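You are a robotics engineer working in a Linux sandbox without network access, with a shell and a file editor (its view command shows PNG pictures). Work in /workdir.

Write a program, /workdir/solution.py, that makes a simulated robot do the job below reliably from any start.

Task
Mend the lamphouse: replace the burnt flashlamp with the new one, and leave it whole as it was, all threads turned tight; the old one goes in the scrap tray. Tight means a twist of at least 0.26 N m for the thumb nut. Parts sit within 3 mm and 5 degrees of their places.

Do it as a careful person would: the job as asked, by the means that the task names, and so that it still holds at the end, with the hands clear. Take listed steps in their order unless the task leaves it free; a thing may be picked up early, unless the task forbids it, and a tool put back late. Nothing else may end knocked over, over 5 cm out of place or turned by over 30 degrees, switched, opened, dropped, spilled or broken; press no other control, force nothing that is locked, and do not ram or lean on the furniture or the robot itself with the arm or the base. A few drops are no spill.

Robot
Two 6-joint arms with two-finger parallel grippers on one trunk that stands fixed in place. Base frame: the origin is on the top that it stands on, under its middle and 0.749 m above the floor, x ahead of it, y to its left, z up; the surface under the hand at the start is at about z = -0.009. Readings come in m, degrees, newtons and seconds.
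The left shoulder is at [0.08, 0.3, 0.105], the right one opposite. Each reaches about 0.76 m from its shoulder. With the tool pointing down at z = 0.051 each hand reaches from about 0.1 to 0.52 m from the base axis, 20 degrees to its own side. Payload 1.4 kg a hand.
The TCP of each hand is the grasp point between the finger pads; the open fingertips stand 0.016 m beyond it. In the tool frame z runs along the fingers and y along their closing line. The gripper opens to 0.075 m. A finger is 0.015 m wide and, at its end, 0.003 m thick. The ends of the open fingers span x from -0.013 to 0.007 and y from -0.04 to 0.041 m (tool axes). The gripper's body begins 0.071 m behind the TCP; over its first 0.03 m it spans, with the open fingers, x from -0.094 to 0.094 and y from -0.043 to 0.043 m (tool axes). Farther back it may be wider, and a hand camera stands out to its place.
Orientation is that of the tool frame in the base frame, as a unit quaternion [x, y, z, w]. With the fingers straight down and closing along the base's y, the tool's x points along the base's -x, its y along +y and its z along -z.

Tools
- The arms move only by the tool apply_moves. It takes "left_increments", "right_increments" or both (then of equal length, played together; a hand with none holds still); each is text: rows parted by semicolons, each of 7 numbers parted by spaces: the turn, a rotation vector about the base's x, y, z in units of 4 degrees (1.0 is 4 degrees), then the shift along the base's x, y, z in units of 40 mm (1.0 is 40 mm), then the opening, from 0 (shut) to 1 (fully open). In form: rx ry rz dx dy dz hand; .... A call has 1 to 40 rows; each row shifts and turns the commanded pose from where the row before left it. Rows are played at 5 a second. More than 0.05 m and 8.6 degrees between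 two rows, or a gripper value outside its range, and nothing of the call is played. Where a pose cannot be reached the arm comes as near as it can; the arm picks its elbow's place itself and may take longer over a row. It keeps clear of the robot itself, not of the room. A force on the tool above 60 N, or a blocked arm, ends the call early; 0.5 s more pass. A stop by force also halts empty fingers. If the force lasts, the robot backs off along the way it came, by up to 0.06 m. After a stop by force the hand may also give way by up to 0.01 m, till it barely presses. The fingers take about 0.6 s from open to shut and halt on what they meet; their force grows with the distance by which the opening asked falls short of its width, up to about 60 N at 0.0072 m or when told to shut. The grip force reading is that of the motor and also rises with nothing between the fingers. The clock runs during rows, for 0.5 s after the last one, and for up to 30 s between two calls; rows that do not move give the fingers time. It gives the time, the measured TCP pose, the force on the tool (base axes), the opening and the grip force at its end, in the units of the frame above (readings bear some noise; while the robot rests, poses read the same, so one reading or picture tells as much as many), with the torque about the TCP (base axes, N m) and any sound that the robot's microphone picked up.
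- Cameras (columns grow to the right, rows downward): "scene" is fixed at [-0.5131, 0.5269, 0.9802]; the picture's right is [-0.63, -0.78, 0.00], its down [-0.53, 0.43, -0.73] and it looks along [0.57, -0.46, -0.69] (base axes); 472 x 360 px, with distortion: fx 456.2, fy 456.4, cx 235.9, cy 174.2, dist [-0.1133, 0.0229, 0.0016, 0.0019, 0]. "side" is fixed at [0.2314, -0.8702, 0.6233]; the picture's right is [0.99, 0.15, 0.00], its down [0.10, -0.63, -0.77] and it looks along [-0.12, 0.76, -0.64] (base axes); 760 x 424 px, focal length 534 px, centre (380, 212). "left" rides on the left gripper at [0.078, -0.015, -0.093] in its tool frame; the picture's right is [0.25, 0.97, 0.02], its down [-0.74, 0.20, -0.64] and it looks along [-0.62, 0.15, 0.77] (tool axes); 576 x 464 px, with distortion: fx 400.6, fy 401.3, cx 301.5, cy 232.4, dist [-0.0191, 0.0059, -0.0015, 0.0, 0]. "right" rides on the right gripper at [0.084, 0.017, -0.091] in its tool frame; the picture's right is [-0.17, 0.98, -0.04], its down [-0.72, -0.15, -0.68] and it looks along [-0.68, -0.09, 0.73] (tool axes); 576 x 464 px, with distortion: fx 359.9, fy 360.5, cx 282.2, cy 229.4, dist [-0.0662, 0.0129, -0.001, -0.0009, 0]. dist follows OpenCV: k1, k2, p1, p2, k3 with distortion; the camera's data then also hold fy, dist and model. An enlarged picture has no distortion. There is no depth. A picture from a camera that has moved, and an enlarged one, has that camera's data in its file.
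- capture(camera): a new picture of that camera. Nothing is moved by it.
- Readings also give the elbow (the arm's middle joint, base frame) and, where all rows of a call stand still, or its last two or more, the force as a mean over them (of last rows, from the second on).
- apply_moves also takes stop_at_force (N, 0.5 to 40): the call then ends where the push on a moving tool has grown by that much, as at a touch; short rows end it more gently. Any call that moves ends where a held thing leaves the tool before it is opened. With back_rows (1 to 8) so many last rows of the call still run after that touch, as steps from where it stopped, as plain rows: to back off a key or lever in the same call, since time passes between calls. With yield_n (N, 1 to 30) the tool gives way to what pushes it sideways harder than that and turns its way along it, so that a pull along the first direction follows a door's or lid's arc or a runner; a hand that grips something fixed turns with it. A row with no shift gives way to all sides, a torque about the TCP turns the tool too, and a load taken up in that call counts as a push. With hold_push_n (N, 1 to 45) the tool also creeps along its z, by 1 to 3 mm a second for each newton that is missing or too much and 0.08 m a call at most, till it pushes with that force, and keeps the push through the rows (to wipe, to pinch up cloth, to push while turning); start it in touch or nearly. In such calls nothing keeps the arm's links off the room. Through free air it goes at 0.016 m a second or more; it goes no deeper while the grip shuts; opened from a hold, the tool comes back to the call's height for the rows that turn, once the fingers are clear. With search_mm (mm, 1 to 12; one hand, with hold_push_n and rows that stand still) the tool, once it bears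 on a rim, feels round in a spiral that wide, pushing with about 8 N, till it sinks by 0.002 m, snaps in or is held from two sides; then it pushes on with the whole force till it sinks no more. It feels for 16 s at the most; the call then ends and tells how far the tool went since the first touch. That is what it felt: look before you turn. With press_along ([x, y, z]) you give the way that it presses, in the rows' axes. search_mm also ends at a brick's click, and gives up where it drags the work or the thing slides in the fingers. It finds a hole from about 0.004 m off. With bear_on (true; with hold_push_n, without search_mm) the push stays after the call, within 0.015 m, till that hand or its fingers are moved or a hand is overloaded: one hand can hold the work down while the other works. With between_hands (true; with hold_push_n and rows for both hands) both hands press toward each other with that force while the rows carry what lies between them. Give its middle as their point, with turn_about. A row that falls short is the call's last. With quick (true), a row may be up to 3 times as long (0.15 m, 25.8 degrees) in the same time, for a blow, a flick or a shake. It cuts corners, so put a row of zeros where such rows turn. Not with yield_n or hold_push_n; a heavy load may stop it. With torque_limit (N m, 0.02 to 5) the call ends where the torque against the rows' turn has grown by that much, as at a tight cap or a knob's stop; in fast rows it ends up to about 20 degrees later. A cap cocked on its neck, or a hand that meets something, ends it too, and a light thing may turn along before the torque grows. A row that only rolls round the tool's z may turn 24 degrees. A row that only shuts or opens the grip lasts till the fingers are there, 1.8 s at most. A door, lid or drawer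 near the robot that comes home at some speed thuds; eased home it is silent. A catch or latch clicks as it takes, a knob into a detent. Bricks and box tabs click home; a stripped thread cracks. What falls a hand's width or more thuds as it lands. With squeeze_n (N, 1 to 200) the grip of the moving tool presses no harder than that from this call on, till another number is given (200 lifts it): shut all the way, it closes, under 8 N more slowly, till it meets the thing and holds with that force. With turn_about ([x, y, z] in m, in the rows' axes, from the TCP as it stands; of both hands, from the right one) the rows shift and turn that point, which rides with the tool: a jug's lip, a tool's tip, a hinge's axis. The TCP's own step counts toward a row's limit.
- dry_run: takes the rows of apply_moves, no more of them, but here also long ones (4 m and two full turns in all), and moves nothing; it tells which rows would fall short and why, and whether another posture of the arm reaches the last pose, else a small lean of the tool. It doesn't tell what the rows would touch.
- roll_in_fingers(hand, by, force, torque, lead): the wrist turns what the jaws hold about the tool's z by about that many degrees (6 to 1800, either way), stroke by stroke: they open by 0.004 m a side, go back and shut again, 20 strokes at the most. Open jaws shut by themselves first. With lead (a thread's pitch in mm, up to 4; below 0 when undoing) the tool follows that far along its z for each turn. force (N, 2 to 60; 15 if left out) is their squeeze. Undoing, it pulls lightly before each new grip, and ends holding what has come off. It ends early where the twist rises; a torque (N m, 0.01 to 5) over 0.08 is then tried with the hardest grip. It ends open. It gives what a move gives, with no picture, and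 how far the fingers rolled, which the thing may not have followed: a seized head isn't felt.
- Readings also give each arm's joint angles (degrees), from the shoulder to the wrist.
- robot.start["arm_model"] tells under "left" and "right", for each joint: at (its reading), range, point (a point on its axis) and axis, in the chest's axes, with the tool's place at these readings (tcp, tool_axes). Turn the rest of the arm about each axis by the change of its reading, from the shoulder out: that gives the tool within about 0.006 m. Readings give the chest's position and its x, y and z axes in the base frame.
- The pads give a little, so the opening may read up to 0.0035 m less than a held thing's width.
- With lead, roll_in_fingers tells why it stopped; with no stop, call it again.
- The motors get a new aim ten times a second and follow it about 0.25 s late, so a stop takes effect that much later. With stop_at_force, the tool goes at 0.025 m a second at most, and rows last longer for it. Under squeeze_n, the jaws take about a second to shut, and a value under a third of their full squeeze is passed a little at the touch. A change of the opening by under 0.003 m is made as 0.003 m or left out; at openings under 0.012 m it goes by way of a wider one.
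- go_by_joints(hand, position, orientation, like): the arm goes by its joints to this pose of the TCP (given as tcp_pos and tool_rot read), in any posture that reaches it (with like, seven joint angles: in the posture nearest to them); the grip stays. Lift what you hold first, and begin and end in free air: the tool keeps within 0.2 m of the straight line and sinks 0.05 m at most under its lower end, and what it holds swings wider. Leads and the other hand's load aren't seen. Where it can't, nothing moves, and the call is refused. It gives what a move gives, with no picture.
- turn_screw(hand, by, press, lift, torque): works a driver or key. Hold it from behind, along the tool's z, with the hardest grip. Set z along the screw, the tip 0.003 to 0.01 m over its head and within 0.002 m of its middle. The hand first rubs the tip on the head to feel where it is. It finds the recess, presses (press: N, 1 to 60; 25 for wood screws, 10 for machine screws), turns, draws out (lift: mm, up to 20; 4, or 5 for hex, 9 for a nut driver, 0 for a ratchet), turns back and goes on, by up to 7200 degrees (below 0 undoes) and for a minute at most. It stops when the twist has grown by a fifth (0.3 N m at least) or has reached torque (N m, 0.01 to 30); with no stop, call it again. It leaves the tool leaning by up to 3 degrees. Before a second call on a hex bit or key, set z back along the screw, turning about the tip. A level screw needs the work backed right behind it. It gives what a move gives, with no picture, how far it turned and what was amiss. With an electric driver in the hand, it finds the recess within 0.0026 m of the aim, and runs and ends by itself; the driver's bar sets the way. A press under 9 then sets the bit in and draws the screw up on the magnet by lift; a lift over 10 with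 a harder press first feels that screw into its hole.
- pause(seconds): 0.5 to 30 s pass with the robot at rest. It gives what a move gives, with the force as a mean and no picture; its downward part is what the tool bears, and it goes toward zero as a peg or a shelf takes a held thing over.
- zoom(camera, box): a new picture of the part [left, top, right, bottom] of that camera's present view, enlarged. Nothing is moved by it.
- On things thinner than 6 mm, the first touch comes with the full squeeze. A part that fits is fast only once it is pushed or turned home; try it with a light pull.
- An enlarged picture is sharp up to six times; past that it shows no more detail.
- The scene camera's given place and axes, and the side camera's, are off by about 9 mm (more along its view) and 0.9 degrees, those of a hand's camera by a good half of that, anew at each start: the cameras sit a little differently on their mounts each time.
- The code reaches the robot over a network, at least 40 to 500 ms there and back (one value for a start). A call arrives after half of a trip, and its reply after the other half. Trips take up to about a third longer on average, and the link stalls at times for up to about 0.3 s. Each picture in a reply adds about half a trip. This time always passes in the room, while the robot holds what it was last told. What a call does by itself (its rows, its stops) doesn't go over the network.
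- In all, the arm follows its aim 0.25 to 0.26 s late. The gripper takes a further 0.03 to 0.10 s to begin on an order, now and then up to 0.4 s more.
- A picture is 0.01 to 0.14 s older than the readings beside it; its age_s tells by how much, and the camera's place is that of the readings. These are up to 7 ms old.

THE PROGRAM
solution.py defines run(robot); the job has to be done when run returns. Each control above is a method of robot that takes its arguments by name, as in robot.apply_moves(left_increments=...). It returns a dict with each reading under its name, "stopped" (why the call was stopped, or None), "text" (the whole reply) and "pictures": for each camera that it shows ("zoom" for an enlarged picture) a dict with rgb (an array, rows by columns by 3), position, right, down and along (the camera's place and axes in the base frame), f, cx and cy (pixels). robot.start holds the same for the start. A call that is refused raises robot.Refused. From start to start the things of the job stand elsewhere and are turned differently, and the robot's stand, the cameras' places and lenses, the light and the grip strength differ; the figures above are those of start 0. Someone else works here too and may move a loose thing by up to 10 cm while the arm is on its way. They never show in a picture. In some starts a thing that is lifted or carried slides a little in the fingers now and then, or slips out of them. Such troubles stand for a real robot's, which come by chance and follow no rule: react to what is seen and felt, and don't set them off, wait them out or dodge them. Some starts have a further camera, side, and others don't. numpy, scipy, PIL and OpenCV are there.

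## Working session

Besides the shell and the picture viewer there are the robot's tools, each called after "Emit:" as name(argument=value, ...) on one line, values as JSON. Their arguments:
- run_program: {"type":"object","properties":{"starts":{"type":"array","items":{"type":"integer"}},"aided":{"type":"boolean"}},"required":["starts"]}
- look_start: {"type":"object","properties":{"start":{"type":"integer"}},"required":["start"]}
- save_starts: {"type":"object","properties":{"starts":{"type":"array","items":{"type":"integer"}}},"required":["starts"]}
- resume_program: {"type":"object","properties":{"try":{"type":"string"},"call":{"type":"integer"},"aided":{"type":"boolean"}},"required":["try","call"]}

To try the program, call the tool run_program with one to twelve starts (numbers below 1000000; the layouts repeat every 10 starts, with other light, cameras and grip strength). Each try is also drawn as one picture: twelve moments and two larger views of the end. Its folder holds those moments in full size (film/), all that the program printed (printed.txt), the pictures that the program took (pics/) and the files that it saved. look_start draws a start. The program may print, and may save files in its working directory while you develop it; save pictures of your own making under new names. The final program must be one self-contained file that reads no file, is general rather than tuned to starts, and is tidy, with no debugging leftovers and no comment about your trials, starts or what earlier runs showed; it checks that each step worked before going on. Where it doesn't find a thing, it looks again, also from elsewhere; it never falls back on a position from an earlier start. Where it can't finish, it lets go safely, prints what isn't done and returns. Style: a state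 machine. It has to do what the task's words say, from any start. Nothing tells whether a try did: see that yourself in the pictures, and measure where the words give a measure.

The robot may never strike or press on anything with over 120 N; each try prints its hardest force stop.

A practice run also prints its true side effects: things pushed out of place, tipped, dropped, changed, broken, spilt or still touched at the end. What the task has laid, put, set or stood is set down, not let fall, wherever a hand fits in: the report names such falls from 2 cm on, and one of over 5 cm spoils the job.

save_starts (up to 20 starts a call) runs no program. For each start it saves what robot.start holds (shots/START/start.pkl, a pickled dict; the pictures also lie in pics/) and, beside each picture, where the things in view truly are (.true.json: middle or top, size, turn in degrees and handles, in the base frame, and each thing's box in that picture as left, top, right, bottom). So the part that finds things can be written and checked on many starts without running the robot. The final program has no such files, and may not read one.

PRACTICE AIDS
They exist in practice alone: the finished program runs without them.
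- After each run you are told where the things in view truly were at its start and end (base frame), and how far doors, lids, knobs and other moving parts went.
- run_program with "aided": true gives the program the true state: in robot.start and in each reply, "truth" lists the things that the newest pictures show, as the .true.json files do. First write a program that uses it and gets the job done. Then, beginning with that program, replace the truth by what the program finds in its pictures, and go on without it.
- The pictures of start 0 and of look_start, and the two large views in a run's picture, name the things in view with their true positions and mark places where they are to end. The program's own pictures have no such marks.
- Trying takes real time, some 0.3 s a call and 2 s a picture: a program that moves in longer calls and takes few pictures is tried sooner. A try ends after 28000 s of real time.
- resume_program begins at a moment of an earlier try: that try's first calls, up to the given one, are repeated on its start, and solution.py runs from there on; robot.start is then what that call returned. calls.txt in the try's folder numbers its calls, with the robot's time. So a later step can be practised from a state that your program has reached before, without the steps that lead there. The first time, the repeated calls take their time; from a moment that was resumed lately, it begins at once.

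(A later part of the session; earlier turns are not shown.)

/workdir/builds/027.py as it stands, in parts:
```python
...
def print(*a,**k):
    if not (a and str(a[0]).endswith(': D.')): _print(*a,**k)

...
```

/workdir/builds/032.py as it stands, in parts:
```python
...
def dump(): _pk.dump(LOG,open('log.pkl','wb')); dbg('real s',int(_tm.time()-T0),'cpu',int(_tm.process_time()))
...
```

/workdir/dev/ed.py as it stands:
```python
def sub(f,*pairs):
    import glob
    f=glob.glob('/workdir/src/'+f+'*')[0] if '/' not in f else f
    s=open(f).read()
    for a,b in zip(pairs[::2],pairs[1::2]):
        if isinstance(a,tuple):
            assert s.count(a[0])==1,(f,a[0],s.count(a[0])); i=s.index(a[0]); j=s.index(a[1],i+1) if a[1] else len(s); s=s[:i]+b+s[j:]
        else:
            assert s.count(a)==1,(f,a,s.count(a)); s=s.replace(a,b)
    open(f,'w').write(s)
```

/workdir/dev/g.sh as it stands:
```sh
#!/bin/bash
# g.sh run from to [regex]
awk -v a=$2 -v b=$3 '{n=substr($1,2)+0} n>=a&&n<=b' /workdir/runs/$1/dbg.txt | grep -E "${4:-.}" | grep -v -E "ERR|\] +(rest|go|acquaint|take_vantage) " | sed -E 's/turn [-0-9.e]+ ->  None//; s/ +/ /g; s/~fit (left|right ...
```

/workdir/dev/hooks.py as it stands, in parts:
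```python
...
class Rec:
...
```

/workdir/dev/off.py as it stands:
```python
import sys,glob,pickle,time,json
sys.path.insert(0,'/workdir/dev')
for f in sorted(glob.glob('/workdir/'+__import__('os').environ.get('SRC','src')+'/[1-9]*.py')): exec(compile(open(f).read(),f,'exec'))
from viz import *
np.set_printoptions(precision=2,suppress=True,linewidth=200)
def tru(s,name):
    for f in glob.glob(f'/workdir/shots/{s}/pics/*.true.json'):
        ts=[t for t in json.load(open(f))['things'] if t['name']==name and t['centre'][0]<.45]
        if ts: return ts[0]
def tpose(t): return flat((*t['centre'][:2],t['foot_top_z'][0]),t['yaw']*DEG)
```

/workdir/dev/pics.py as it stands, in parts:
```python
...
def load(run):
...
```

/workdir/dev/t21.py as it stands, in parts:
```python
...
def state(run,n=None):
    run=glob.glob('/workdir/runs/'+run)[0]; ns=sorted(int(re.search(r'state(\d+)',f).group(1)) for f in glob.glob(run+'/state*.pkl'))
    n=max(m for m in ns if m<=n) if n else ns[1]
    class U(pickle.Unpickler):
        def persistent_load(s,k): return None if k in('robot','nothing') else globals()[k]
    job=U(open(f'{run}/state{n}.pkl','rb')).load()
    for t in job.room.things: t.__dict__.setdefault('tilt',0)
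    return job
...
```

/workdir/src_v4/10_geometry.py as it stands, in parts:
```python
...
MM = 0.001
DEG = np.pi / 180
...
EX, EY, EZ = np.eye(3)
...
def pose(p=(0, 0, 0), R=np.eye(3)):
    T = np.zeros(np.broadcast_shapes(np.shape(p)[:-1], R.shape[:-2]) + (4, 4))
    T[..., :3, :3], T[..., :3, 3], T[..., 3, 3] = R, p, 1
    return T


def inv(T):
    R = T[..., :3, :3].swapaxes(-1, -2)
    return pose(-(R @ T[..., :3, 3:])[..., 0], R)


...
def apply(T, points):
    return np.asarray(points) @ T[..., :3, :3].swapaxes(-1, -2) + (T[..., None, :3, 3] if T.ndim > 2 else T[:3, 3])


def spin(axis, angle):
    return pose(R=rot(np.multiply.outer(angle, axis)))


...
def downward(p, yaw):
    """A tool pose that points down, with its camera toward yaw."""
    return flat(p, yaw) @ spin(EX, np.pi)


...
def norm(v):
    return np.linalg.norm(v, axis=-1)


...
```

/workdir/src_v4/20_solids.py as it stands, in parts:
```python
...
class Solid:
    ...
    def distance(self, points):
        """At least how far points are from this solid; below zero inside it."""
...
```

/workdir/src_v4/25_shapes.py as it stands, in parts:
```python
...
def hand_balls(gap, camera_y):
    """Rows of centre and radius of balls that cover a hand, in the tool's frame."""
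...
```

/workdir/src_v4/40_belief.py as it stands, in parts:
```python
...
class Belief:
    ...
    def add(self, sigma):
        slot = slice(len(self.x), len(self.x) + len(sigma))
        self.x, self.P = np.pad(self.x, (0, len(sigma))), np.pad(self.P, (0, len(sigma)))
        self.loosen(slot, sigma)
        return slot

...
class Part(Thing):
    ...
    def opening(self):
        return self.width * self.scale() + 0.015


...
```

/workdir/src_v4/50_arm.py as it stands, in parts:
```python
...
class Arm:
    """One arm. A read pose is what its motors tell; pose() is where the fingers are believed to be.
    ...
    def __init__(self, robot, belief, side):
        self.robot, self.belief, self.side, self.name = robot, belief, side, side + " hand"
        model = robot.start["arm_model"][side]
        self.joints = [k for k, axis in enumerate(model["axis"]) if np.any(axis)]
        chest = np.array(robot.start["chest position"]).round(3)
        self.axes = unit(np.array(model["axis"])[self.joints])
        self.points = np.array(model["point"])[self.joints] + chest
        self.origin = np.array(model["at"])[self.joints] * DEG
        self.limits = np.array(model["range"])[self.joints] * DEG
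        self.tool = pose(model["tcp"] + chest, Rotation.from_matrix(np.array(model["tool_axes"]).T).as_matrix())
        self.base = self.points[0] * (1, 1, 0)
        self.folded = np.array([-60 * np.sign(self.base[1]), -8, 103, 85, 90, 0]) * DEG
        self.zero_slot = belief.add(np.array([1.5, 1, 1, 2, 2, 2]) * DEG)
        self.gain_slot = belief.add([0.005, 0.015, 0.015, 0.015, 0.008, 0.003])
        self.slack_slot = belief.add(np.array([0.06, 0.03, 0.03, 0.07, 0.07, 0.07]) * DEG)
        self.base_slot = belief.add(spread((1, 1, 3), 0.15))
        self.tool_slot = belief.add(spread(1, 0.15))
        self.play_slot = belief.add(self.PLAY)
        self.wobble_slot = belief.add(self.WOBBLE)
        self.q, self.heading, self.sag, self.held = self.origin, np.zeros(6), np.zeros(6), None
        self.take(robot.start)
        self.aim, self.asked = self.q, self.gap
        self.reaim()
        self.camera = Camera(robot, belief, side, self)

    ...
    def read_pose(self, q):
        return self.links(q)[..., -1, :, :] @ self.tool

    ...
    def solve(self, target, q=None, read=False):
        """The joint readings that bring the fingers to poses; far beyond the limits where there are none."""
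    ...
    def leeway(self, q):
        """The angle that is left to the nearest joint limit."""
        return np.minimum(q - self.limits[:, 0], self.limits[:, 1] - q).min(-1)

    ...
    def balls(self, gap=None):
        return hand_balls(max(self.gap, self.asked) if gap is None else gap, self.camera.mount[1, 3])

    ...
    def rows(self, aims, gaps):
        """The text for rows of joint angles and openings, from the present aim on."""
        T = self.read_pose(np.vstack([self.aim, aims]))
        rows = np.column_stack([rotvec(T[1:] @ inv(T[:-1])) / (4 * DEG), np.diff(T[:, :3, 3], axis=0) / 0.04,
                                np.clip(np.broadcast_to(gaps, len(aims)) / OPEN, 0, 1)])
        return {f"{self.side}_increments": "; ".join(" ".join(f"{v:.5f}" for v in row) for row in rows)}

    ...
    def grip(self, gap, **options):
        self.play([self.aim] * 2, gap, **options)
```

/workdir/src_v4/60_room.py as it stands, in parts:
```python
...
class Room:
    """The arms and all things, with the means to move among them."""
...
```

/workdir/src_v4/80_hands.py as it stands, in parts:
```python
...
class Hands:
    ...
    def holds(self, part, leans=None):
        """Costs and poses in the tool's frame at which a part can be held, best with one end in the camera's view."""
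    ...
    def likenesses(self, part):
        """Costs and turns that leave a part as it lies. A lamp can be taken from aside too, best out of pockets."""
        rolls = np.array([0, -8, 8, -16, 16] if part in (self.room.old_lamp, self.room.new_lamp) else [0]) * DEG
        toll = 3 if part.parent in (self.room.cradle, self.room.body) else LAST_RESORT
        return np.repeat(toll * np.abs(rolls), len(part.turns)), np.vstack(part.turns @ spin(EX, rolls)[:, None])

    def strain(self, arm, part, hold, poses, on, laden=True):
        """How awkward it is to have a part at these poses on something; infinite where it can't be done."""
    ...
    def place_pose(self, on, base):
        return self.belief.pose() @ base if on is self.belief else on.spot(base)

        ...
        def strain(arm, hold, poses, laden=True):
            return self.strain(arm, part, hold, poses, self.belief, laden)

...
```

```bash
cd /workdir/dev; cat > t26.py <<'E'
from t21 import *
np.set_printoptions(precision=0,suppress=True,linewidth=220)
ev,free=pickle.load(open('/workdir/data/selfcol.pkl','rb'))
j=state('032_start92',418)
out=[]
for a in j.room.arms:
    F=[f for f in free if f[2]==a.side]; Q=np.array([f[3] for f in F])*DEG; T=a.read_pose(Q)
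    for f,t in zip(F,T):
        if norm((t[:3,3]-a.base)[:2])>.25 and t[0,3]>.2: continue
        b=hand_balls(f[4],a.camera.mount[1,3]); c=apply(t,b[:,:3]); s=j.room.stand.distance(c)-b[:,3]
        m=s[:-1].argmin()
        if s.min()<.03: out.append((f[0],f[1],a.side[0],s[m],b[m],c[m]-a.base,s[-1],c[-1]-a.base,f[3]))
pickle.dump(out,open('/tmp/near.pkl','wb'))
import collections
by=collections.defaultdict(list)
for o in out: by[int(o[0].split('start')[1])%10,o[2]].append(o)
for k in sorted(by):
    v=by[k]; print(k,len(v))
    seen=set()
    for o in sorted(v,key=lambda o:o[3]):
        if o[0] in seen: continue
        seen.add(o[0]); print('   hand',o[0],o[1],'%.0f'%(o[3]/MM),o[4]/MM,o[5]/MM,o[8])
        if len(seen)>2: break
    seen=set()
    for o in sorted(v,key=lambda o:o[6]):
        if o[0] in seen or o[6]>.03: continue
        seen.add(o[0]); print('   cam ',o[0],o[1],'%.0f'%(o[6]/MM),o[7]/MM,o[8])
        if len(seen)>1: break
E
time python3 t26.py
```

```text
(0, 'l') 371
   hand 014_start10 91 14 [-93. -25. -58.  17.] [  16. -324.  148.] [  79.   20.   90.   70.   87. -106.]
   hand 013_start0 53 14 [-93. -33. -58.  17.] [  19. -315.  149.] [  79.   20.   90.   71.   87. -106.]
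   hand 017_start20 78 14 [-93. -33. -58.  17.] [  18. -316.  150.] [  79.   20.   90.   71.   86. -106.]
(0, 'r') 676
   hand 022_start60 814 8 [-93. -33. -58.  17.] [  8. 270. 143.] [  75.   -4.  119.   66.   86. -108.]
   hand 022_start70 850 9 [-93.  33. -58.  17.] [  8. 268. 144.] [ 75.   1. 113.  65.  88. -70.]
   hand 013_start0 718 10 [-93. -34. -58.  17.] [ 15. 287. 145.] [ 75.  -4. 118.  65.  86. -97.]
   cam  030_start90 124 15 [ 77.  18. 182.] [ 28. -14. 126.  67.  87. -18.]
   cam  020_start60 446 17 [ 31. 298. 111.] [73. 34. 86. 58. 87. 17.]
(1, 'l') 1709
   hand 030_start81 367 13 [ -2.  41. -56.  17.] [ 64. -30. 173.] [ 28. -30. 129.  85.  97.  55.]
   hand 032_start101 1109 16 [-62. -50. -56.  17.] [ 61. -41. 162.] [  16.  -30.  133.   83.   79. -109.]
   hand 031_start81 596 19 [-93.  38. -58.  17.] [ 59.  50. 172.] [-12. -34. 131.  82.  94. 114.]
   cam  015_start1 902 2 [ 61. -29. 169.] [ -5. -20. 132.  65.  94.  10.]
   cam  014_start1 670 4 [ 65. -28. 172.] [ -3. -17. 131.  66.  94.   8.]
(1, 'r') 15
   hand 030_start81 815 21 [-62.  49. -56.  17.] [-35. 234. 201.] [ 91. -17. 114.  83.  90.  36.]
   hand 025_start61 834 24 [-62.  40. -56.  17.] [ 77. 568. 160.] [79. 48. 49. 56. 93. 10.]
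   hand 025_start41 187 25 [-93.  49. -58.  17.] [-20. 270. 203.] [ 80.   3.  97.  80.  90. -64.]
   cam  032_start101 446 13 [75. 97. 66.] [ 63. -17. 146.  25.  78. -24.]
   cam  025_start41 641 25 [87. 67. 62.] [ 66. -12. 151.  18. 132. -14.]
(2, 'l') 565
   hand 018_start42 893 10 [-93. -34. -58.  17.] [  10. -272.  145.] [ 76.  -2. 115.  68.  90. -44.]
   hand 020_start62 831 10 [-93.  25. -58.  17.] [   0. -253.  145.] [ 79.  -9. 121.  70.  90. -90.]
   hand 020_start52 819 11 [-93.  26. -58.  17.] [  11. -270.  146.] [ 78.  -7. 120.  69.  89. -78.]
   cam  032_start92 419 4 [33. 62. 71.] [-15. -29. 151.  60.  55. -62.]
   cam  032_start102 414 8 [ 36.  64. 149.] [-15. -32. 134.  79.  55. -62.]
(2, 'r') 700
   hand 032_start92 223 14 [-93.  34. -58.  17.] [-19. 369. 149.] [ 85.  28.  77.  74.  89. -89.]
   hand 032_start102 228 14 [-93.  34. -58.  17.] [-17. 368. 149.] [ 85.  29.  76.  74.  89. -91.]
   hand 020_start52 877 16 [-93. -34. -58.  17.] [ 13. 260. 146.] [  75.   -9.  121.   67.   90. -100.]
   cam  020_start62 605 19 [ 33.  79. 150.] [ 38. -14. 134.  59.  89.  10.]
   cam  032_start92 352 21 [ 64.  59. 130.] [ 43.  -1. 133.  56.  91.  -8.]
(3, 'l') 1671
   hand 020_start53 556 7 [ -2. -44. -56.  17.] [ -15. -357.  126.] [ 88.  32.  76.  72.  91. -18.]
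   hand 026_start53 100 10 [-93.  34. -58.  17.] [  -6. -281.  146.] [  80.   -0.  113.   69.   91. -110.]
   hand 022_start53 97 11 [-93.  34. -58.  17.] [  -8. -280.  146.] [  80.   -1.  114.   69.   91. -110.]
   cam  014_start3 123 6 [  19. -291.  138.] [ 89.  36.  77.  67.  91. -14.]
   cam  030_start93 851 19 [ -32. -297.  244.] [72. 13. 86. 81. 90. 58.]
(3, 'r') 266
   hand 030_start63 406 9 [-93. -34. -58.  17.] [-19. 347. 148.] [  83.   14.   97.   73.   89. -104.]
   hand 020_start53 1068 13 [-93. -34. -58.  17.] [  3. 346. 148.] [  80.   14.   97.   73.   89. -105.]
   hand 032_start103 771 13 [-93. -34. -58.  17.] [ -2. 335. 148.] [  80.   13.   98.   73.   89. -113.]
   cam  022_start63 935 22 [-15. 344. 200.] [70. 19. 90. 74. 88. 69.]
   cam  032_start103 1131 26 [-10. 326. 199.] [70. 22. 87. 75. 89. 57.]
(4, 'l') 166
   hand 015_start34 594 9 [-93. -33. -58.  17.] [ -29. -225.   80.] [ 82. -12. 140.  49.  88. -43.]
   hand 020_start54 394 15 [-32. -35. -56.  17.] [   9. -240.   80.] [ 78.  -7. 135.  48.  88.  32.]
   hand 014_start4 234 16 [-93. -36. -58.  17.] [  10. -358.   83.] [ 80.  26.  96.  55.  88. -86.]
   cam  015_start34 423 20 [ -53. -394.  134.] [78. 26. 95. 57. 89. 79.]
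   cam  018_start44 42 26 [ -49. -244.  314.] [ 70. -23. 105.  85.  90.  95.]
(4, 'r') 17
   hand 032_start104 962 27 [-75. -22. -80.  28.] [ 39. 335. 134.] [  82.   11.  107.   58.  110. -108.]
   hand 022_start64 991 27 [-93.  33. -58.  17.] [ 35. 301. 144.] [  76.   17.   94.   71.   90. -103.]
   hand 018_start34 939 29 [-93.  32. -58.  17.] [ 36. 296. 143.] [  76.   17.   94.   71.   90. -106.]
(5, 'l') 543
   hand 010_start5 47 -33 [-93. -49. -58.  17.] [ -57. -267.   81.] [ 91.  -8. 136.  49.  90.  -2.]
   hand 018_start45 145 11 [-93. -32. -58.  17.] [  16. -315.  145.] [ 77.  12. 100.  66.  90. -77.]
   hand 022_start65 163 12 [-93. -32. -58.  17.] [  15. -315.  147.] [ 77.  12. 100.  66.  90. -78.]
   cam  010_start5 76 20 [ -26. -228.  216.] [ 64.  -8. 114.  71.  90.  61.]
   cam  025_start45 207 22 [ -33. -274.  254.] [90. 28. 60. 85. 90.  7.]
(5, 'r') 183
   hand 030_start85 467 10 [-93.  32. -58.  17.] [ 13. 321. 145.] [ 78.  14.  97.  68.  90. -80.]
   hand 018_start45 813 17 [-93. -23. -58.  17.] [ 20. 325. 145.] [  77.   10.  102.   67.   91. -110.]
   hand 032_start105 966 22 [-93.  32. -58.  17.] [ 26. 321. 142.] [ 76.  15.  97.  68.  91. -78.]
   cam  030_start85 959 29 [-26. 222. 256.] [ 61. -26. 118.  85.  90.  91.]
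(6, 'l') 143
   hand 018_start46 591 12 [-32. -40. -56.  17.] [  13. -269.  114.] [ 78.   2. 118.  59.  89.   6.]
   hand 020_start56 405 16 [ -2. -43. -56.  17.] [  -7. -363.  130.] [ 87.  39.  66.  82.  91. -20.]
   hand 014_start6 510 22 [-93. -37. -58.  17.] [  -6. -224.   92.] [ 72. -13. 140.  49.  83. -49.]
   cam  020_start56 307 27 [  40. -293.  164.] [ 87.  40.  69.  78.  91. -18.]
   cam  018_start46 147 28 [  19. -237.  128.] [78. 23. 99. 56. 90.  5.]
(6, 'r') 3
   hand 026_start56 547 27 [-62.  32. -56.  17.] [-20. 228. 205.] [ 91. -17. 113.  83.  90.  36.]
   hand 030_start86 762 71 [-32. -34. -56.  17.] [ 52. 120. 207.] [ 61. -25. 118.  84.  90.  92.]
   cam  030_start86 762 29 [-26. 224. 256.] [ 61. -25. 118.  84.  90.  92.]
(7, 'l') 785
   hand 018_start47 819 -1 [-93. -33. -58.  17.] [ -34. -344.  149.] [ 85.  16.  95.  70.  87. -56.]
   hand 020_start57 723 0 [-93. -33. -58.  17.] [ -33. -345.  149.] [ 85.  16.  95.  70.  87. -55.]
   hand 026_start57 116 2 [-93. -34. -58.  17.] [ -31. -347.  148.] [ 84.  17.  94.  71.  88. -56.]
   cam  018_start47 907 4 [ -32. -312.  195.] [72. 16. 95. 70. 87. 59.]
   cam  020_start57 731 6 [ -30. -309.  196.] [72. 16. 95. 70. 87. 58.]
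(7, 'r') 967
   hand 032_start97 835 -2 [-93.  33. -58.  17.] [-30. 343. 143.] [ 86.  12. 101.  67.  91. -42.]
   hand 031_start87 256 -2 [-93.  34. -58.  17.] [-28. 334. 140.] [ 85.  11. 103.  67.  91. -43.]
   hand 030_start87 472 4 [-62.  33. -56.  17.] [-11. 331. 139.] [ 86.  13.  99.  68.  91. -28.]
   cam  032_start97 1199 -9 [-42. 321. 184.] [ 73.   5. 109.  65.  90.  83.]
   cam  022_start67 915 -4 [-36. 311. 181.] [ 72.   5. 109.  65.  91.  79.]
(8, 'l') 544
   hand 014_start8 1227 18 [-32.  39. -56.  17.] [ -52. -216.  112.] [106. -19. 137.  60.  86. -82.]
   hand 018_start48 734 20 [-93. -24. -58.  17.] [  26. -310.  152.] [  76.   15.   95.   68.   86. -107.]
   hand 022_start68 802 21 [-93. -25. -58.  17.] [  25. -320.  151.] [  76.   16.   94.   68.   86. -100.]
(8, 'r') 207
   hand 020_start58 1072 15 [-93. -33. -58.  17.] [ 20. 292. 150.] [  74.    0.  112.   66.   88. -112.]
   hand 030_start88 141 18 [-93. -33. -58.  17.] [ 25. 293. 150.] [  73.    0.  112.   67.   88. -109.]
   hand 018_start8 945 19 [-93. -33. -58.  17.] [ 22. 280. 121.] [  81.   -6.  123.   56.  107. -108.]
(9, 'l') 106
   hand 020_start59 350 -1 [-93. -37. -58.  17.] [ -13. -253.  109.] [ 80.  -9. 130.  55.  90. -38.]
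   hand 014_start9 428 19 [ -2. -37. -56.  17.] [ -31. -386.   81.] [ 92.  37.  78.  61.  91. -24.]
   hand 030_start79 126 23 [  3. -32.  17.   3.] [ -23. -256.  162.] [ 83.  -9. 101.  85.  90.  66.]
   cam  014_start9 424 12 [  23. -316.  147.] [ 93.  37.  72.  66.  90. -24.]
   cam  030_start79 775 25 [ -50. -242.  314.] [ 70. -23. 105.  85.  90.  95.]
real	0m9.011s
user	0m8.981s
sys	0m0.118s
```

```bash
cd /workdir/dev; grep -h "adopt . new_fl" ../runs/0[12]*_start*2/dbg.txt | cut -c1-200; cat > t27.py <<'E'
from t21 import *
np.set_printoptions(precision=0,suppress=True,linewidth=220)
j=state(sys.argv[1],int(sys.argv[2])); H=j.hands; R=j.room; part=R.new_lamp; H.mishaps=[]
print(j.state,part.pose()[:3,3]/MM,R.body.pose()[:3,3]/MM)
tolls,turns=H.likenesses(part); bases=part.seat@part.turns; out=[]
for arm in R.arms:
    for c,hold in zip(*H.holds(part)):
        a=H.strain(arm,part,hold,part.pose()@turns,part.parent,laden=False); b=H.strain(arm,part,hold,H.place_pose(R.body,bases),R.body)
        for k in np.flatnonzero(np.isfinite(a)):
            q=arm.solve(part.pose()@turns[k]@inv(hold)); bl=arm.balls(part.opening()); s=(R.stand.distance(apply(arm.pose(q=q),bl[:,:3]))-bl[:,3]).min()
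            out.append((c+tolls[k]+a[k],arm.side,c,tolls[k],a[k],b.min(),q/DEG,s/MM))
for o in sorted(out,key=lambda o:o[0])[:22]: print('%.2f %s hold %.2f toll %.2f take %.2f put %.2f'%o[:6],o[6],'stand %.0f'%o[7])
E
python3 t27.py 032_start92 410
```

```text
[323 460s]   adopt L new_flashlamp ->  hold [ -7.9   0.  -10.1   0.    0.1   0. ] q [ 13.3  -7.4 138.   61.6  77.6 -39.7]
[391 621s]   adopt L new_flashlamp ->  hold [-6.4  0.  -9.9  0.   0.1 -0. ] q [ 13.6  -7.4 138.1  61.   77.  -40. ]
[367 537s]   adopt L new_flashlamp ->  hold [-6.9  0.  -9.3  0.  -0.  -0. ] q [ 13.7  -7.6 138.4  60.6  77.  -39.2]
[356 566s]   adopt L new_flashlamp ->  hold [-7.1  0.  -8.6  0.   0.2 -0. ] q [ 13.8  -7.  138.3  60.6  77.3 -39.1]
[397 597s]   adopt L new_flashlamp ->  hold [ -6.    0.  -11.4   0.   -0.1  -0. ] q [ 14.   -7.7 137.8  61.3  77.4 -39.5]
[411 604s]   adopt L new_flashlamp ->  hold [ -7.1   0.  -10.5   0.   -0.3   0. ] q [ 13.   -7.7 138.2  61.   77.  -40. ]
[398 611s]   adopt L new_flashlamp ->  hold [ -7.8   0.  -10.8   0.   -7.9  -0. ] q [  8.4 -13.6 141.8  58.9  72.4 -43.8]
[433 606s]   adopt L new_flashlamp ->  hold [-6.7 -0.  -9.5  0.  -0.  -0. ] q [ 13.8  -7.4 138.2  60.9  77.1 -39.6]
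[420 677s]   adopt L new_flashlamp ->  hold [ -6.4  -0.  -10.1   0.   -0.1  -0. ] q [ 13.3  -7.5 138.1  60.9  77.2 -39.9]
8 [189. 250.  18.] [151.  -3.  -3.]
2.27 left hold 0.00 toll 0.84 take 1.43 put inf [ 13.  -8. 138.  61.  77. -39.] stand 19
2.88 left hold 0.28 toll 0.84 take 1.77 put inf [  8. -15. 142.  59.  73. -43.] stand 14
3.67 left hold 0.00 toll 0.42 take 3.25 put inf [ 19. -14. 141.  58.  83. -32.] stand 5
4.17 left hold 0.56 toll 0.84 take 2.77 put inf [  1. -21. 146.  58.  68. -48.] stand 9
4.36 left hold 0.28 toll 0.84 take 3.25 put inf [ 17.  -1. 134.  64.  81. -36.] stand 31
5.05 left hold 0.84 toll 0.84 take 3.38 put inf [ -6. -26. 149.  58.  62. -54.] stand 6
5.38 left hold 1.12 toll 0.84 take 3.42 put 1.52 [-15. -30. 152.  58.  55. -62.] stand 4
61.54 left hold 60.28 toll 0.84 take 0.43 put inf [ 13.  -6. 139.  65.  82. -41.] stand 21
61.77 left hold 60.00 toll 0.84 take 0.94 put inf [  7. -13. 143.  63.  78. -45.] stand 16
62.08 left hold 60.28 toll 0.84 take 0.96 put inf [  0. -20. 146.  63.  74. -51.] stand 16
62.33 left hold 60.56 toll 0.84 take 0.94 put inf [ -8. -25. 148.  63.  68. -58.] stand 16
62.93 left hold 60.56 toll 0.84 take 1.53 put inf [ 17.   1. 136.  67.  86. -37.] stand 28
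63.20 left hold 60.56 toll 0.84 take 1.81 put inf [ 11. -14. 141.  51.  68. -37.] stand 19
63.69 left hold 60.84 toll 0.84 take 2.02 put 0.20 [-18. -28. 150.  65.  62. -66.] stand 18
64.22 left hold 60.28 toll 0.42 take 3.52 put inf [ 18. -12. 142.  62.  87. -34.] stand 4
64.23 left hold 60.56 toll 0.42 take 3.25 put inf [ -2. -35. 151.  61.  73. -51.] stand 5
64.65 left hold 60.28 toll 0.42 take 3.95 put inf [  7. -28. 149.  60.  79. -44.] stand 2
65.52 left hold 60.84 toll 0.84 take 3.84 put inf [  6. -21. 146.  48.  63. -40.] stand 10
65.90 left hold 61.12 toll 0.84 take 3.95 put 0.00 [-29. -29. 152.  67.  56. -78.] stand 11
68.82 right hold 60.56 toll 0.84 take 7.43 put 0.00 [ 77.  49.  59.  49.  86. -58.] stand 34
126.20 left hold 60.28 toll 0.84 take 65.08 put inf [ 16.  -7. 136.  55.  72. -35.] stand 30
145.44 left hold 60.56 toll 0.42 take 84.47 put inf [ 17. -21. 145.  48.  75. -31.] stand 9
```

```bash
cd /workdir/dev; for r in 022_start62 020_start52 018_start42; do echo $r; grep -h "adopt . new_fl\|place . \|bring new" ../runs/$r/dbg.txt | grep -A5 "bring new" | cut -c1-160 | head -7; done; python3 t27.py 022_start62 410 | head -9;  python3 t27.py 032_start102 410 | head -9
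```

```text
022_start62
[381 571s] bring new_flashlamp lamphouse
[397 597s]   adopt L new_flashlamp ->  hold [ -6.    0.  -11.4   0.   -0.1  -0. ] q [ 14.   -7.7 137.8  61.3  77.4 -39.5]
[400 599s]  place L lamphouse
[453 667s]  place R lamphouse
[500 731s]  place L lamphouse
[545 788s]  place L lamphouse
020_start52
[356 517s] bring new_flashlamp lamphouse
[367 537s]   adopt L new_flashlamp ->  hold [-6.9  0.  -9.3  0.  -0.  -0. ] q [ 13.7  -7.6 138.4  60.6  77.  -39.2]
[370 540s]  place L lamphouse
[441 630s]  place R lamphouse
[487 691s]  place L lamphouse
[528 741s]  place L lamphouse
018_start42
[378 597s] bring new_flashlamp lamphouse
[391 621s]   adopt L new_flashlamp ->  hold [-6.4  0.  -9.9  0.   0.1 -0. ] q [ 13.6  -7.4 138.1  61.   77.  -40. ]
[394 623s]  place L lamphouse
[471 728s]  place R lamphouse
[512 789s]  place L lamphouse
[557 850s]  place L lamphouse
8 [189. 250.  17.] [154.  -0.  -3.]
8 [190. 250.  18.] [152.  -1.  -3.]
1.59 left hold 0.28 toll 0.84 take 0.47 put inf [  8. -14. 142.  59.  73. -44.] stand 23
1.78 left hold 0.00 toll 0.42 take 1.36 put inf [ 19. -13. 141.  58.  83. -33.] stand 13
2.18 left hold 0.00 toll 0.84 take 1.34 put inf [ 13.  -8. 138.  61.  77. -40.] stand 28
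2.39 left hold 0.56 toll 0.84 take 1.00 put inf [  1. -20. 146.  58.  68. -49.] stand 18
3.02 left hold 0.28 toll 0.00 take 2.74 put inf [ 29.  -9. 139.  59.  93. -23.] stand 7
3.13 left hold 0.28 toll 0.42 take 2.43 put inf [ 14. -21. 145.  56.  79. -37.] stand 9
3.13 left hold 0.84 toll 0.84 take 1.46 put inf [ -6. -26. 149.  58.  61. -55.] stand 15
3.49 left hold 1.12 toll 0.84 take 1.54 put 1.64 [-15. -29. 152.  58.  55. -63.] stand 13Traceback (most recent call last):
  File "/workdir/dev/t27.py", line 8, in <module>
    a=H.strain(arm,part,hold,part.pose()@turns,part.parent,laden=False); b=H.strain(arm,part,hold,H.place_pose(R.body,bases),R.body)
  File "/workdir/src/80_hands.py", line 52, in strain
    clear = self.room.clearance(arm, q, part.opening(), load, skip, False, 0.018 * (on is self.belief)).min(0)
            ~~~~~~~~~~~~~~~~~~~^^^^^^^^^^^^^^^^^^^^^^^^^^^^^^^^^^^^^^^^^^^^^^^^^^^^^^^^^^^^^^^^^^^^^^^^
  File "/workdir/src/60_room.py", line 113, in clearance
    theirs, sizes = other.bulk(other.folded if other in skip else other.q)
                               ^^^^^^^^^^^^
AttributeError: 'Arm' object has no attribute 'folded'
```

```bash
cd /workdir
python3 - <<'E'
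exec(open('/workdir/dev/ed.py').read())
sub('50',"np.array([-60 * np.sign(self.base[1]), -8, 103, 85, 90, 0])","np.array([60 * np.sign(self.base[1] * self.axes[0, 2]), -8, 103, 85, 90, 0])")
E
cat runs/032_start101/printed.txt | tail; bash dev/g.sh 032_start101 1000 1330 'TROUBLE|=====|shove|set_str|alone|braced|drag|!' | cut -c1-220; grep -n -B6 "TROUBLE" runs/032_start97/dbg.txt | cut -c1-200 | head -30
```

```text
While trying to tighten the first thumb nut: the lamphouse doesn't stay put as the first thumb nut is turned.
While trying to tighten the first thumb nut: the left hand was stopped: out of reach.
While trying to tighten the first thumb nut: the left hand was stopped: out of reach.
While trying to tighten the second thumb nut: the lamphouse doesn't stay put as the second thumb nut is turned.
The lamphouse is mended. The thumb nuts took 0.61 and 0.62 N m.
sim 2073.2 calls 1435 real 2877 cpu 115
[1082] TROUBLE the lamphouse doesn't stay put as the first thumb nut is turned
[1082] ===== 14 tighten the first thumb nut failures 1 scale 0.921
[1086] shove
[1093] ! apply_moves {'left hand out of reach, approached as far as the arm can': "row 10 (row 10: the arm would meet the robot's 
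[1093] TROUBLE the left hand was stopped: out of reach
[1093] ===== 14 tighten the first thumb nut failures 2 scale 0.921
[1097] shove
[1106] ! apply_moves {'left hand out of reach, approached as far as the arm can': "row 10 (row 10: the arm would meet the robot's 
[1106] TROUBLE the left hand was stopped: out of reach
[1106] ===== 14 tighten the first thumb nut failures 3 scale 0.921
[1110] set_straight 0 -> off [ 0.7 -12.8 -0.6 -0.2 -0. -10. ] ['TRUE [169. 241.] -122.0 tilt 0']
[1128] braced second_thumb_nut -> left 420..515
[1158] ===== 15 tighten the second thumb nut failures 0 scale 0.921
[1158] shove
[1186] drag L -> off [ 0. -0.8 0. 0. 0.3 0.4] lead [-0.9 0. -0.2 -0.9 0.8 2.8]
[1194] set_straight 0 -> off [-1.2 -0.4 -0.8 -0.2 -0. -0.6] ['TRUE [182. 237.] -112.0 tilt 0']
[1194] alone -> left 350..605
[1194] braced first_thumb_nut -> left 350..605
[1213] TROUBLE the lamphouse doesn't stay put as the second thumb nut is turned
[1213] ===== 15 tighten the second thumb nut failures 1 scale 0.920
[1217] shove
[1246] drag L -> off [-0.7 -0.1 -0.6 0.3 -0.3 0.2] lead [ 0.4 0.3 0.1 0.3 -4.9 0.7]
[1254] set_straight 0.04 -> off [32. 12.6 -1. -0.2 0. 0.2] ['TRUE [182. 200.] -112.0 tilt 0']
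[1265] braced first_thumb_nut -> right 315..370
[1296] ===== 16 try both thumb nuts again failures 0 scale 0.919
[1296] set_straight 0.04 -> off [32.7 9.8 -0.6 -0.2 0. -2.4] ['TRUE [179. 201.] -114.0 tilt 0']
[1314] braced second_thumb_nut -> left 435..505
759-[750 1095s]  turn -2.967 ->  None angle 345 h 2.43 tw 0.01 (0.03 0.13) gap 25.3 off [ 2.6 -1.   0.4  0.4 -0.1] F [-1 -1  3]
760-[750 1095s]  regrip 8.988
761-[753 1099s]   ~fit right 0.83 z=4.8 d=2.4mm/0.5 | house=0.81/76 hood=0.78/3 plate=0.74/37 nut=0.97/24
762-[753 1099s]   ~fit right 0.84 z=1.2 d=2.5mm/0.6 | house=0.81/76 hood=0.78/3 plate=0.75/38 nut=0.98/24
763-[754 1101s]   settle R ->  [-0.4 -0.4 -0.9  0.3  0.1 -0.2]
764-[755 1102s]   clasp R second_thumb_nut ->  gap 26.5 of 28.1
765:[755 1102s]   TROUBLE the right hand can't reach
--
940-[890 1230s]  turn -0.08727 ->  None angle 395 h 0.00 tw 0.16 (0.13 0.36) gap 26.4 off [0.9 0.8 0.8 0.2 0. ] F [ 0 -1  0]
941-[891 1230s]   ~fit right 0.86 z=3.5 d=0.7mm/0.4 | house=0.83/35 hood=0.48/5 plate=0.91/45 nut=0.84/17
942-[891 1230s]  check_stand ->  swing -1.5 ['TRUE [133.  69.] -104.0 tilt 0']
943-[892 1231s]  turn -0.08727 ->  None angle 390 h 0.00 tw 0.14 (0.14 0.31) gap 26.4 off [ 1.3  1.   0.7  0.3 -0. ] F [ 1 -1  2]
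944-[893 1231s]   ~fit right 0.48 z=4.1 d=1.2mm/0.3 | house=0.63/34 hood=0.60/5 plate=0.32/45 nut=0.90/17
945-[893 1231s]   ~fit right 0.86 z=1.6 d=1.6mm/2.1 | house=0.86/34 hood=0.19/5 plate=0.90/46 nut=0.84/17
946:[893 1231s]   TROUBLE the lamphouse doesn't stay put as the second thumb nut is turned
```

```bash
cd /workdir; sed -n 120,160p dev/hooks.py; cat dev/build.py; cat dev/sh.py; cat dev/fk.sh; cat src/20_solids.py | sed -n 1,137p
```

```text
Job.step=_s
def run(robot):
    robot=Rec(robot)
    try:
        JOB[0]=load_state(robot,_zl.decompress(_b64.b64decode(BLOB))) if BLOB else Job(robot)
        JOB[0].run()
    except _Stop: pass
    except Exception: dbg(_tb.format_exc()); print(_tb.format_exc()[-150:])
    finally:
        print('sim',SIM[0],'calls',NCALL[0],'real',int(_tm.time()-T0),'cpu',int(_tm.process_time()))
        if not _os.environ.get('DBG'): dump()
import sys,glob,zlib,base64,re,os,shutil
s=''.join(open(f).read() for f in sorted(glob.glob('/workdir/src/*.py')))
for f in sys.argv[1:]:
    if f.endswith('.pkl'): s+='\nBLOB=%r\nNCALL[0]=%s\n'%(base64.b64encode(zlib.compress(open(f,'rb').read())),re.search(r'state(\d+)',f).group(1))
    elif '=' in f: s+='\n'+f+'\n'
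    else: s+='\n'+open(f).read()
open('/workdir/solution.py','w').write(s.rstrip()+'\n'); compile(s,'solution.py','exec')
n=max(int(d[:3]) for d in os.listdir('/workdir/runs'))+1
os.makedirs('/workdir/builds',exist_ok=True); shutil.copy('/workdir/solution.py',f'/workdir/builds/{n:03d}.py'); print('built for run',n)
def _away(job,room):
    for by in ((0,0,-14),(0,0,14),(25,0,-8),(25,0,8),(-25,0,-8),(30,0,0)):
        try: return job.hands.shove(np.array([by[0]*MM,by[1]*MM,0,0,0,by[2]*DEG]))
        except Trouble as e:
            if 'no room to slide' not in str(e): raise
def _both(job,room):
    if job.home[1,3]>.2: room.slippery=room.needs_both=True
_S=Job.STATES
Job.STATES=[_S[0],*_S[13:16],('both',_both),_S[16],('back',lambda j,r:j.set_straight()),('away',_away),('back',lambda j,r:j.set_straight()),_S[16],('back',lambda j,r:j.set_straight()),_S[18]]
#!/bin/bash
# fk.sh move : fake on all ten layouts
cd /workdir/dev; python3 fake.py ${1:--} 0 1 2 3 > /tmp/f1 2>&1 & python3 fake.py ${1:--} 5 6 7 8 9 > /tmp/f2 2>&1; wait; cat /tmp/f1 /tmp/f2 | tail -12 | sed -E 's/(plate|hood|hlamp|nut):[LR]-?[0-9]+ ?//g' | cut -c1-${W:-300}
# ----------------------------------------------------------------------------- shapes of things

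ROOM, DARK, ORANGE, GOLD, BLUE, RED, PLAIN, HAND = range(8)


class Solid:
    """Convex pieces and points along their edges. Measures are given in millimetres."""

    def __init__(self):
        self.pieces = []
        self.rods = []
        self.corners = np.zeros((0, 3))
        self.edges = np.zeros((0, 16))

    def hull(self, corners, stuff):
        corners = np.array(corners, float) * MM
        planes = np.unique(ConvexHull(corners).equations.round(7), axis=0)
        self.pieces.append((planes, stuff))
        self.corners = np.vstack([self.corners, corners])
        return self

    def edge(self, points, tangent, face_a, face_b, stuff, weight, pitch):
        """Rows of point, tangent, the two faces' normals, stuff, weight, pitch and edge number."""
        rows = np.zeros((len(points), 16))
        rows[:, 0:3], rows[:, 3:6], rows[:, 6:9], rows[:, 9:12] = points * MM, tangent, face_a, face_b
        rows[:, 12:] = stuff, weight, pitch * MM, len(self.edges)
        if weight:
            self.edges = np.vstack([self.edges, rows])

    def line(self, a, b, face_a, face_b, stuff, weight=1.0):
        a, b = np.array(a, float), np.array(b, float)
        length = norm(b - a)
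        at = np.arange(0.6, length - 0.5, 0.7)[:, None]
        self.edge(a + at * unit(b - a), unit(b - a), face_a, face_b, stuff, weight, 0.7)

    def box(self, x, y, z, stuff, weight=1.0, foot=0.0):
        """A box between the given limits; foot weighs its four lowest edges."""
        span = np.sort(np.array([x, y, z], float))
        for along in range(3):
            i, j = [k for k in range(3) if k != along]
            for si in (0, 1):
                for sj in (0, 1):
                    ends = np.zeros((2, 3))
                    ends[:, along], ends[:, i], ends[:, j] = span[along], span[i, si], span[j, sj]
                    self.line(*ends, np.eye(3)[i] * (2 * si - 1), np.eye(3)[j] * (2 * sj - 1), stuff,
                              weight * (foot if j == 2 and not sj else 1))
        return self.hull([(a, b, c) for a in x for b in y for c in z], stuff)

    def taper(self, low, high, stuff, weight=1.0, end=0.0):
        """The piece between two four-cornered sections; end weighs the edges of the first one."""
        low, high = np.array(low, float), np.array(high, float)
        middle = (low + high).mean(0) / 2
        sides = unit(np.cross(np.roll(high, -1, 0) - low, high - np.roll(low, -1, 0)))
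        sides *= np.sign(((low - middle) * sides).sum(1))[:, None]
        cap = unit(np.cross(low[2] - low[0], low[3] - low[1]))
        cap *= np.sign((low[0] - middle) @ cap)
        for k in range(4):
            self.line(low[k], high[k], sides[k - 1], sides[k], stuff, weight)
            self.line(low[k - 1], low[k], sides[k - 1], cap, stuff, weight * end)
        return self.hull(np.vstack([low, high]), stuff)

    @staticmethod
    def spokes(axis, count):
        angle = np.arange(count)[:, None] * 2 * np.pi / count
        first = np.roll(axis, 1)
        return np.cos(angle) * first + np.sin(angle) * np.cross(axis, first)

    def ring(self, centre, axis, radius, stuff, weight=1.0, hole=False, bevel=0.0):
        out = self.spokes(axis, int(2 * np.pi * radius / 0.5))
        self.edge(np.add(centre, radius * out), np.cross(axis, out), unit(axis + bevel * out),
                  axis if hole else out, stuff, weight, 0.5)
        return self

    def rod(self, a, b, radius, stuff, weight=1.0, rims=(1.0, 1.0), bevel=0.0):
        a, b = np.array(a, float), np.array(b, float)
        axis = unit(b - a)
        self.ring(a, -axis, radius, stuff, weight * rims[0])
        self.ring(b, axis, radius, stuff, weight * rims[1], bevel=bevel)
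        self.rods.append((a * MM, b * MM, radius * MM, stuff, weight))
        out = radius * self.spokes(axis, 16)
        return self.hull(np.vstack([a + out, b + out]), stuff)

    def edges_from(self, eye):
        """All edge rows, with the outlines that the rods have for an eye at this place."""
        found = [self.edges]
        for a, b, radius, stuff, weight in self.rods:
            axis = unit(b - a)
            across = (eye - a) - axis * ((eye - a) @ axis)
            cos = radius / max(norm(across), 1e-9)
            if cos >= 1 or not weight:
                continue
            at = np.arange(0.6 * MM, norm(b - a) - 0.5 * MM, 0.5 * MM)[:, None]
            for side in (-1, 1):
                out = cos * unit(across) + side * np.sqrt(1 - cos ** 2) * np.cross(axis, unit(across))
                lean = 0.05 * unit(across - radius * out)
                rows = np.zeros((len(at), 16))
                rows[:, 0:3], rows[:, 3:6] = a + at * axis + radius * out, axis
                rows[:, 6:9], rows[:, 9:12] = out + lean, out - lean
                rows[:, 12:] = stuff, weight, 0.5 * MM, len(self.edges) + len(found)
                found.append(rows)
        return np.vstack(found)

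    def bounds(self):
        return self.corners.min(0), self.corners.max(0)

    def frame(self, step=0.015):
        """Points around the lower and the upper rim of the bounding box."""
        low, high = self.bounds()
        x, y = [np.linspace(low[k], high[k], int((high[k] - low[k]) / step) + 2) for k in (0, 1)]
        z = low[2], high[2]
        return np.hstack([combinations(x, y[[0, -1]], z), combinations(x[[0, -1]], y[1:-1], z)]).T

    def hit(self, eye, rays):
        """How far each ray from the eye goes till it meets this solid, and the stuff it meets."""
        nearest, met = np.full(len(rays), np.inf), np.full(len(rays), ROOM)
        walls = (np.array(self.bounds())[:, None] - eye) / (rays + 1e-12)
        near = np.flatnonzero(walls.min(0).max(1, initial=0) < walls.max(0).min(1))
        for planes, stuff in self.pieces if len(near) else ():
            slope = rays[near] @ planes[:, :3].T + 1e-12
            reach = -(planes[:, :3] @ eye + planes[:, 3]) / slope
            enter = np.where(slope < 0, reach, 0).max(1, initial=0)
            first = (enter < np.where(slope > 0, reach, np.inf).min(1)) & (enter < nearest[near])
            nearest[near[first]], met[near[first]] = enter[first], stuff
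        return nearest, met

    def distance(self, points):
        """At least how far points are from this solid; below zero inside it."""
        low, high = self.bounds()
        distance = norm(np.maximum(np.maximum(low - points, points - high), 0))
        near = distance < 0.09
        if near.any():
            close = points[near].T
            least = np.min([(planes[:, :3] @ close + planes[:, 3:]).max(0) for planes, _ in self.pieces], 0)
            distance[near] = np.where(distance[near] > 0, np.maximum(least, distance[near]), least)
        return distance
```

```bash
cd /workdir; cat > dev/probe.py <<'E'
import re as _re
def run(robot):
    robot=Rec(robot); room=Room(robot); out=[]
    rng=np.random.default_rng(int(abs(robot.start['pictures']['scene']['position'][0])*1e6))
    for arm in room.arms:
        for gap in (0.027,0.043,0.063):
            arm.grip(gap); arm.grip(gap); n=0
            while n<70:
                way,h,roll=rng.uniform((-100*DEG,0.015,-112*DEG),(100*DEG,0.14,112*DEG))
                lean=rng.normal(0,12*DEG,2)*(rng.random()<.4)
                r=np.concatenate([[.3,.25],np.arange(.22,.085,-.004)])
                T=downward(arm.base+np.column_stack([r*np.cos(way),r*np.sin(way),h+0*r]),way+np.pi+roll+0*r)@spin(EX,lean[0])@spin(EY,lean[1])
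                q=arm.solve(T,read=True); ok=np.cumprod(arm.leeway(q)>DEG).astype(bool)
                if ok.sum()<12: continue
                q=np.vstack([np.linspace(arm.aim,q[0],5)[1:-1],q[ok]])[:40]; n+=1
                try: rep=robot.dry_run(**arm.rows(q,gap))
                except robot.Refused as e: continue
                out.append((arm.side,gap,q,[v for k,v in rep.items() if 'fall short' in k],arm.camera.mount))
    _pk.dump(out,open('probe.pkl','wb')); print(len(out),int(_tm.time()-T0))
E
python3 dev/build.py dev/hooks.py dev/probe.py
```

```text
built for run 33
```

Emit:
run_program(starts=[92,101,102])

```text
start 92: the program ran to its end; ended at 134 s after 437 calls; force stops 0; side effects: none; picture: runs/033_start92/film.png
truly, at the start (base frame, m): lamphouse body middle [0.153, 0.0, 0.036], turned -82.0 degrees; new flashlamp middle [0.186, 0.252, 0.015], turned 129.0 degrees; reflector hood middle [0.153, 0.0, 0.044], turned -82.0 degrees; clamp plate middle [0.153, 0.0, 0.068], turned -82.0 degrees; thumb nut middle [0.14, 0.089, 0.078], turned -164.0 degrees; thumb nut middle [0.166, -0.088, 0.077], turned 45.0 degrees; scrap top [0.239, -0.321, -0.002], turned -78.0 degrees; lamp cradle middle [0.187, 0.252, 0.004], turned -51.0 degrees; scrap tray middle [0.239, -0.321, 0.007], turned -78.0 degrees; leaflet middle [0.353, -0.034, 0.127], turned -81.0 degrees; leaflet middle [0.541, 0.052, 0.127], turned 99.0 degrees; cage parts tray middle [0.443, 0.607, 0.012], turned -112.0 degrees; white flat box left lid wing middle [0.677, 0.206, -0.005], turned to 0.0 degrees (shut 90.0, open 0.0); yellow coax lead middle [0.154, -0.754, -0.003]
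truly, at the end (base frame, m): lamphouse body middle [0.153, 0.0, 0.036], turned -82.0 degrees; new flashlamp middle [0.186, 0.252, 0.015], turned 129.0 degrees; reflector hood middle [0.153, 0.0, 0.044], turned -82.0 degrees; clamp plate middle [0.153, 0.0, 0.068], turned -82.0 degrees; thumb nut middle [0.14, 0.089, 0.078], turned -164.0 degrees; thumb nut middle [0.166, -0.088, 0.077], turned 45.0 degrees; scrap top [0.239, -0.321, -0.002], turned -78.0 degrees; lamp cradle middle [0.187, 0.252, 0.004], turned -51.0 degrees; scrap tray middle [0.239, -0.321, 0.007], turned -78.0 degrees; leaflet middle [0.353, -0.034, 0.127], turned -81.0 degrees; leaflet middle [0.541, 0.052, 0.127], turned 99.0 degrees; cage parts tray middle [0.443, 0.607, 0.012], turned -112.0 degrees; white flat box left lid wing middle [0.677, 0.206, -0.005], turned to 0.0 degrees (shut 90.0, open 0.0); yellow coax lead middle [0.154, -0.754, -0.003]
truly, parts that move: white flat box left lid wing turns from 90 (shut) to 0 (open) degrees: 0 at the start, 0 to 0 on the way, 0 at the end
420 131

start 101: the program ran to its end; ended at 157 s after 437 calls; force stops 0; side effects: none; picture: runs/033_start101/film.png
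truly, at the start (base frame, m): lamphouse body middle [0.182, 0.236, 0.028], turned -112.0 degrees; new flashlamp middle [0.244, 0.429, 0.009], turned 28.0 degrees; reflector hood middle [0.182, 0.236, 0.035], turned -112.0 degrees; clamp plate middle [0.182, 0.236, 0.057], turned -112.0 degrees; thumb nut middle [0.211, 0.309, 0.063], turned -112.0 degrees; thumb nut middle [0.152, 0.163, 0.064], turned 12.0 degrees; scrap top [0.163, -0.085, -0.006], turned -101.0 degrees; leaflet middle [0.378, 0.164, 0.123], turned -102.0 degrees; lamp cradle middle [0.244, 0.428, 0.0], turned -152.0 degrees; leaflet middle [0.584, 0.177, 0.123], turned 78.0 degrees; white tray middle [0.669, -0.435, 0.004], turned 78.0 degrees; scrap tray middle [0.163, -0.085, 0.004], turned -101.0 degrees; grating case middle [0.742, -0.183, 0.004], turned 161.0 degrees; yellow coax plug middle [0.04, -0.433, -0.002], turned -102.0 degrees; white flat box left front ear middle [0.69, -0.039, -0.008], turned to -0.0 degrees (shut 90.0, open 0.0); yellow coax plug middle [0.029, -0.483, -0.002], turned -102.0 degrees
truly, at the end (base frame, m): lamphouse body middle [0.182, 0.236, 0.028], turned -112.0 degrees; new flashlamp middle [0.244, 0.429, 0.009], turned 28.0 degrees; reflector hood middle [0.182, 0.236, 0.035], turned -112.0 degrees; clamp plate middle [0.182, 0.236, 0.057], turned -112.0 degrees; thumb nut middle [0.211, 0.309, 0.063], turned -112.0 degrees; thumb nut middle [0.152, 0.163, 0.064], turned 12.0 degrees; scrap top [0.163, -0.085, -0.006], turned -101.0 degrees; leaflet middle [0.378, 0.164, 0.123], turned -102.0 degrees; lamp cradle middle [0.244, 0.428, 0.0], turned -152.0 degrees; leaflet middle [0.584, 0.177, 0.123], turned 78.0 degrees; white tray middle [0.669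, -0.435, 0.004], turned 78.0 degrees; scrap tray middle [0.163, -0.085, 0.004], turned -101.0 degrees; grating case middle [0.742, -0.183, 0.004], turned 161.0 degrees; yellow coax plug middle [0.04, -0.433, -0.002], turned -102.0 degrees; white flat box left front ear middle [0.69, -0.039, -0.008], turned to -0.0 degrees (shut 90.0, open 0.0); yellow coax plug middle [0.029, -0.483, -0.002], turned -102.0 degrees
truly, parts that move: white flat box left front ear turns from 90 (shut) to 0 (open) degrees: -0 at the start, -0 to -0 on the way, -0 at the end
420 146

start 102: the program ran to its end; ended at 38 s after 437 calls; force stops 0; side effects: none; picture: runs/033_start102/film.png
truly, at the start (base frame, m): lamphouse body middle [0.153, 0.0, 0.036], turned -82.0 degrees; new flashlamp middle [0.186, 0.252, 0.015], turned 129.0 degrees; reflector hood middle [0.153, 0.0, 0.044], turned -82.0 degrees; clamp plate middle [0.153, 0.0, 0.068], turned -82.0 degrees; thumb nut middle [0.14, 0.089, 0.078], turned -164.0 degrees; thumb nut middle [0.166, -0.088, 0.077], turned 45.0 degrees; scrap top [0.239, -0.321, -0.002], turned -78.0 degrees; lamp cradle middle [0.187, 0.252, 0.004], turned -51.0 degrees; scrap tray middle [0.239, -0.321, 0.007], turned -78.0 degrees; leaflet middle [0.353, -0.034, 0.127], turned -81.0 degrees; leaflet middle [0.541, 0.052, 0.127], turned 99.0 degrees; yellow coax plug middle [0.252, -0.712, 0.001], turned -81.0 degrees; cage parts tray middle [0.443, 0.607, 0.012], turned -112.0 degrees; yellow coax plug middle [0.26, -0.763, 0.001], turned -81.0 degrees; white flat box left lid wing middle [0.677, 0.206, -0.005], turned to 0.0 degrees (shut 90.0, open 0.0); yellow coax lead middle [0.154, -0.754, -0.003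]
truly, at the end (base frame, m): lamphouse body middle [0.153, 0.0, 0.036], turned -82.0 degrees; new flashlamp middle [0.186, 0.252, 0.015], turned 129.0 degrees; reflector hood middle [0.153, 0.0, 0.044], turned -82.0 degrees; clamp plate middle [0.153, 0.0, 0.068], turned -82.0 degrees; thumb nut middle [0.14, 0.089, 0.078], turned -164.0 degrees; thumb nut middle [0.166, -0.088, 0.077], turned 45.0 degrees; scrap top [0.239, -0.321, -0.002], turned -78.0 degrees; lamp cradle middle [0.187, 0.252, 0.004], turned -51.0 degrees; scrap tray middle [0.239, -0.321, 0.007], turned -78.0 degrees; leaflet middle [0.353, -0.034, 0.127], turned -81.0 degrees; leaflet middle [0.541, 0.052, 0.127], turned 99.0 degrees; yellow coax plug middle [0.252, -0.712, 0.001], turned -81.0 degrees; cage parts tray middle [0.443, 0.607, 0.012], turned -112.0 degrees; yellow coax plug middle [0.26, -0.763, 0.001], turned -81.0 degrees; white flat box left lid wing middle [0.677, 0.206, -0.005], turned to 0.0 degrees (shut 90.0, open 0.0); yellow coax lead middle [0.154, -0.754, -0.003]
truly, parts that move: white flat box left lid wing turns from 90 (shut) to 0 (open) degrees: 0 at the start, 0 to 0 on the way, 0 at the end
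420 77
```

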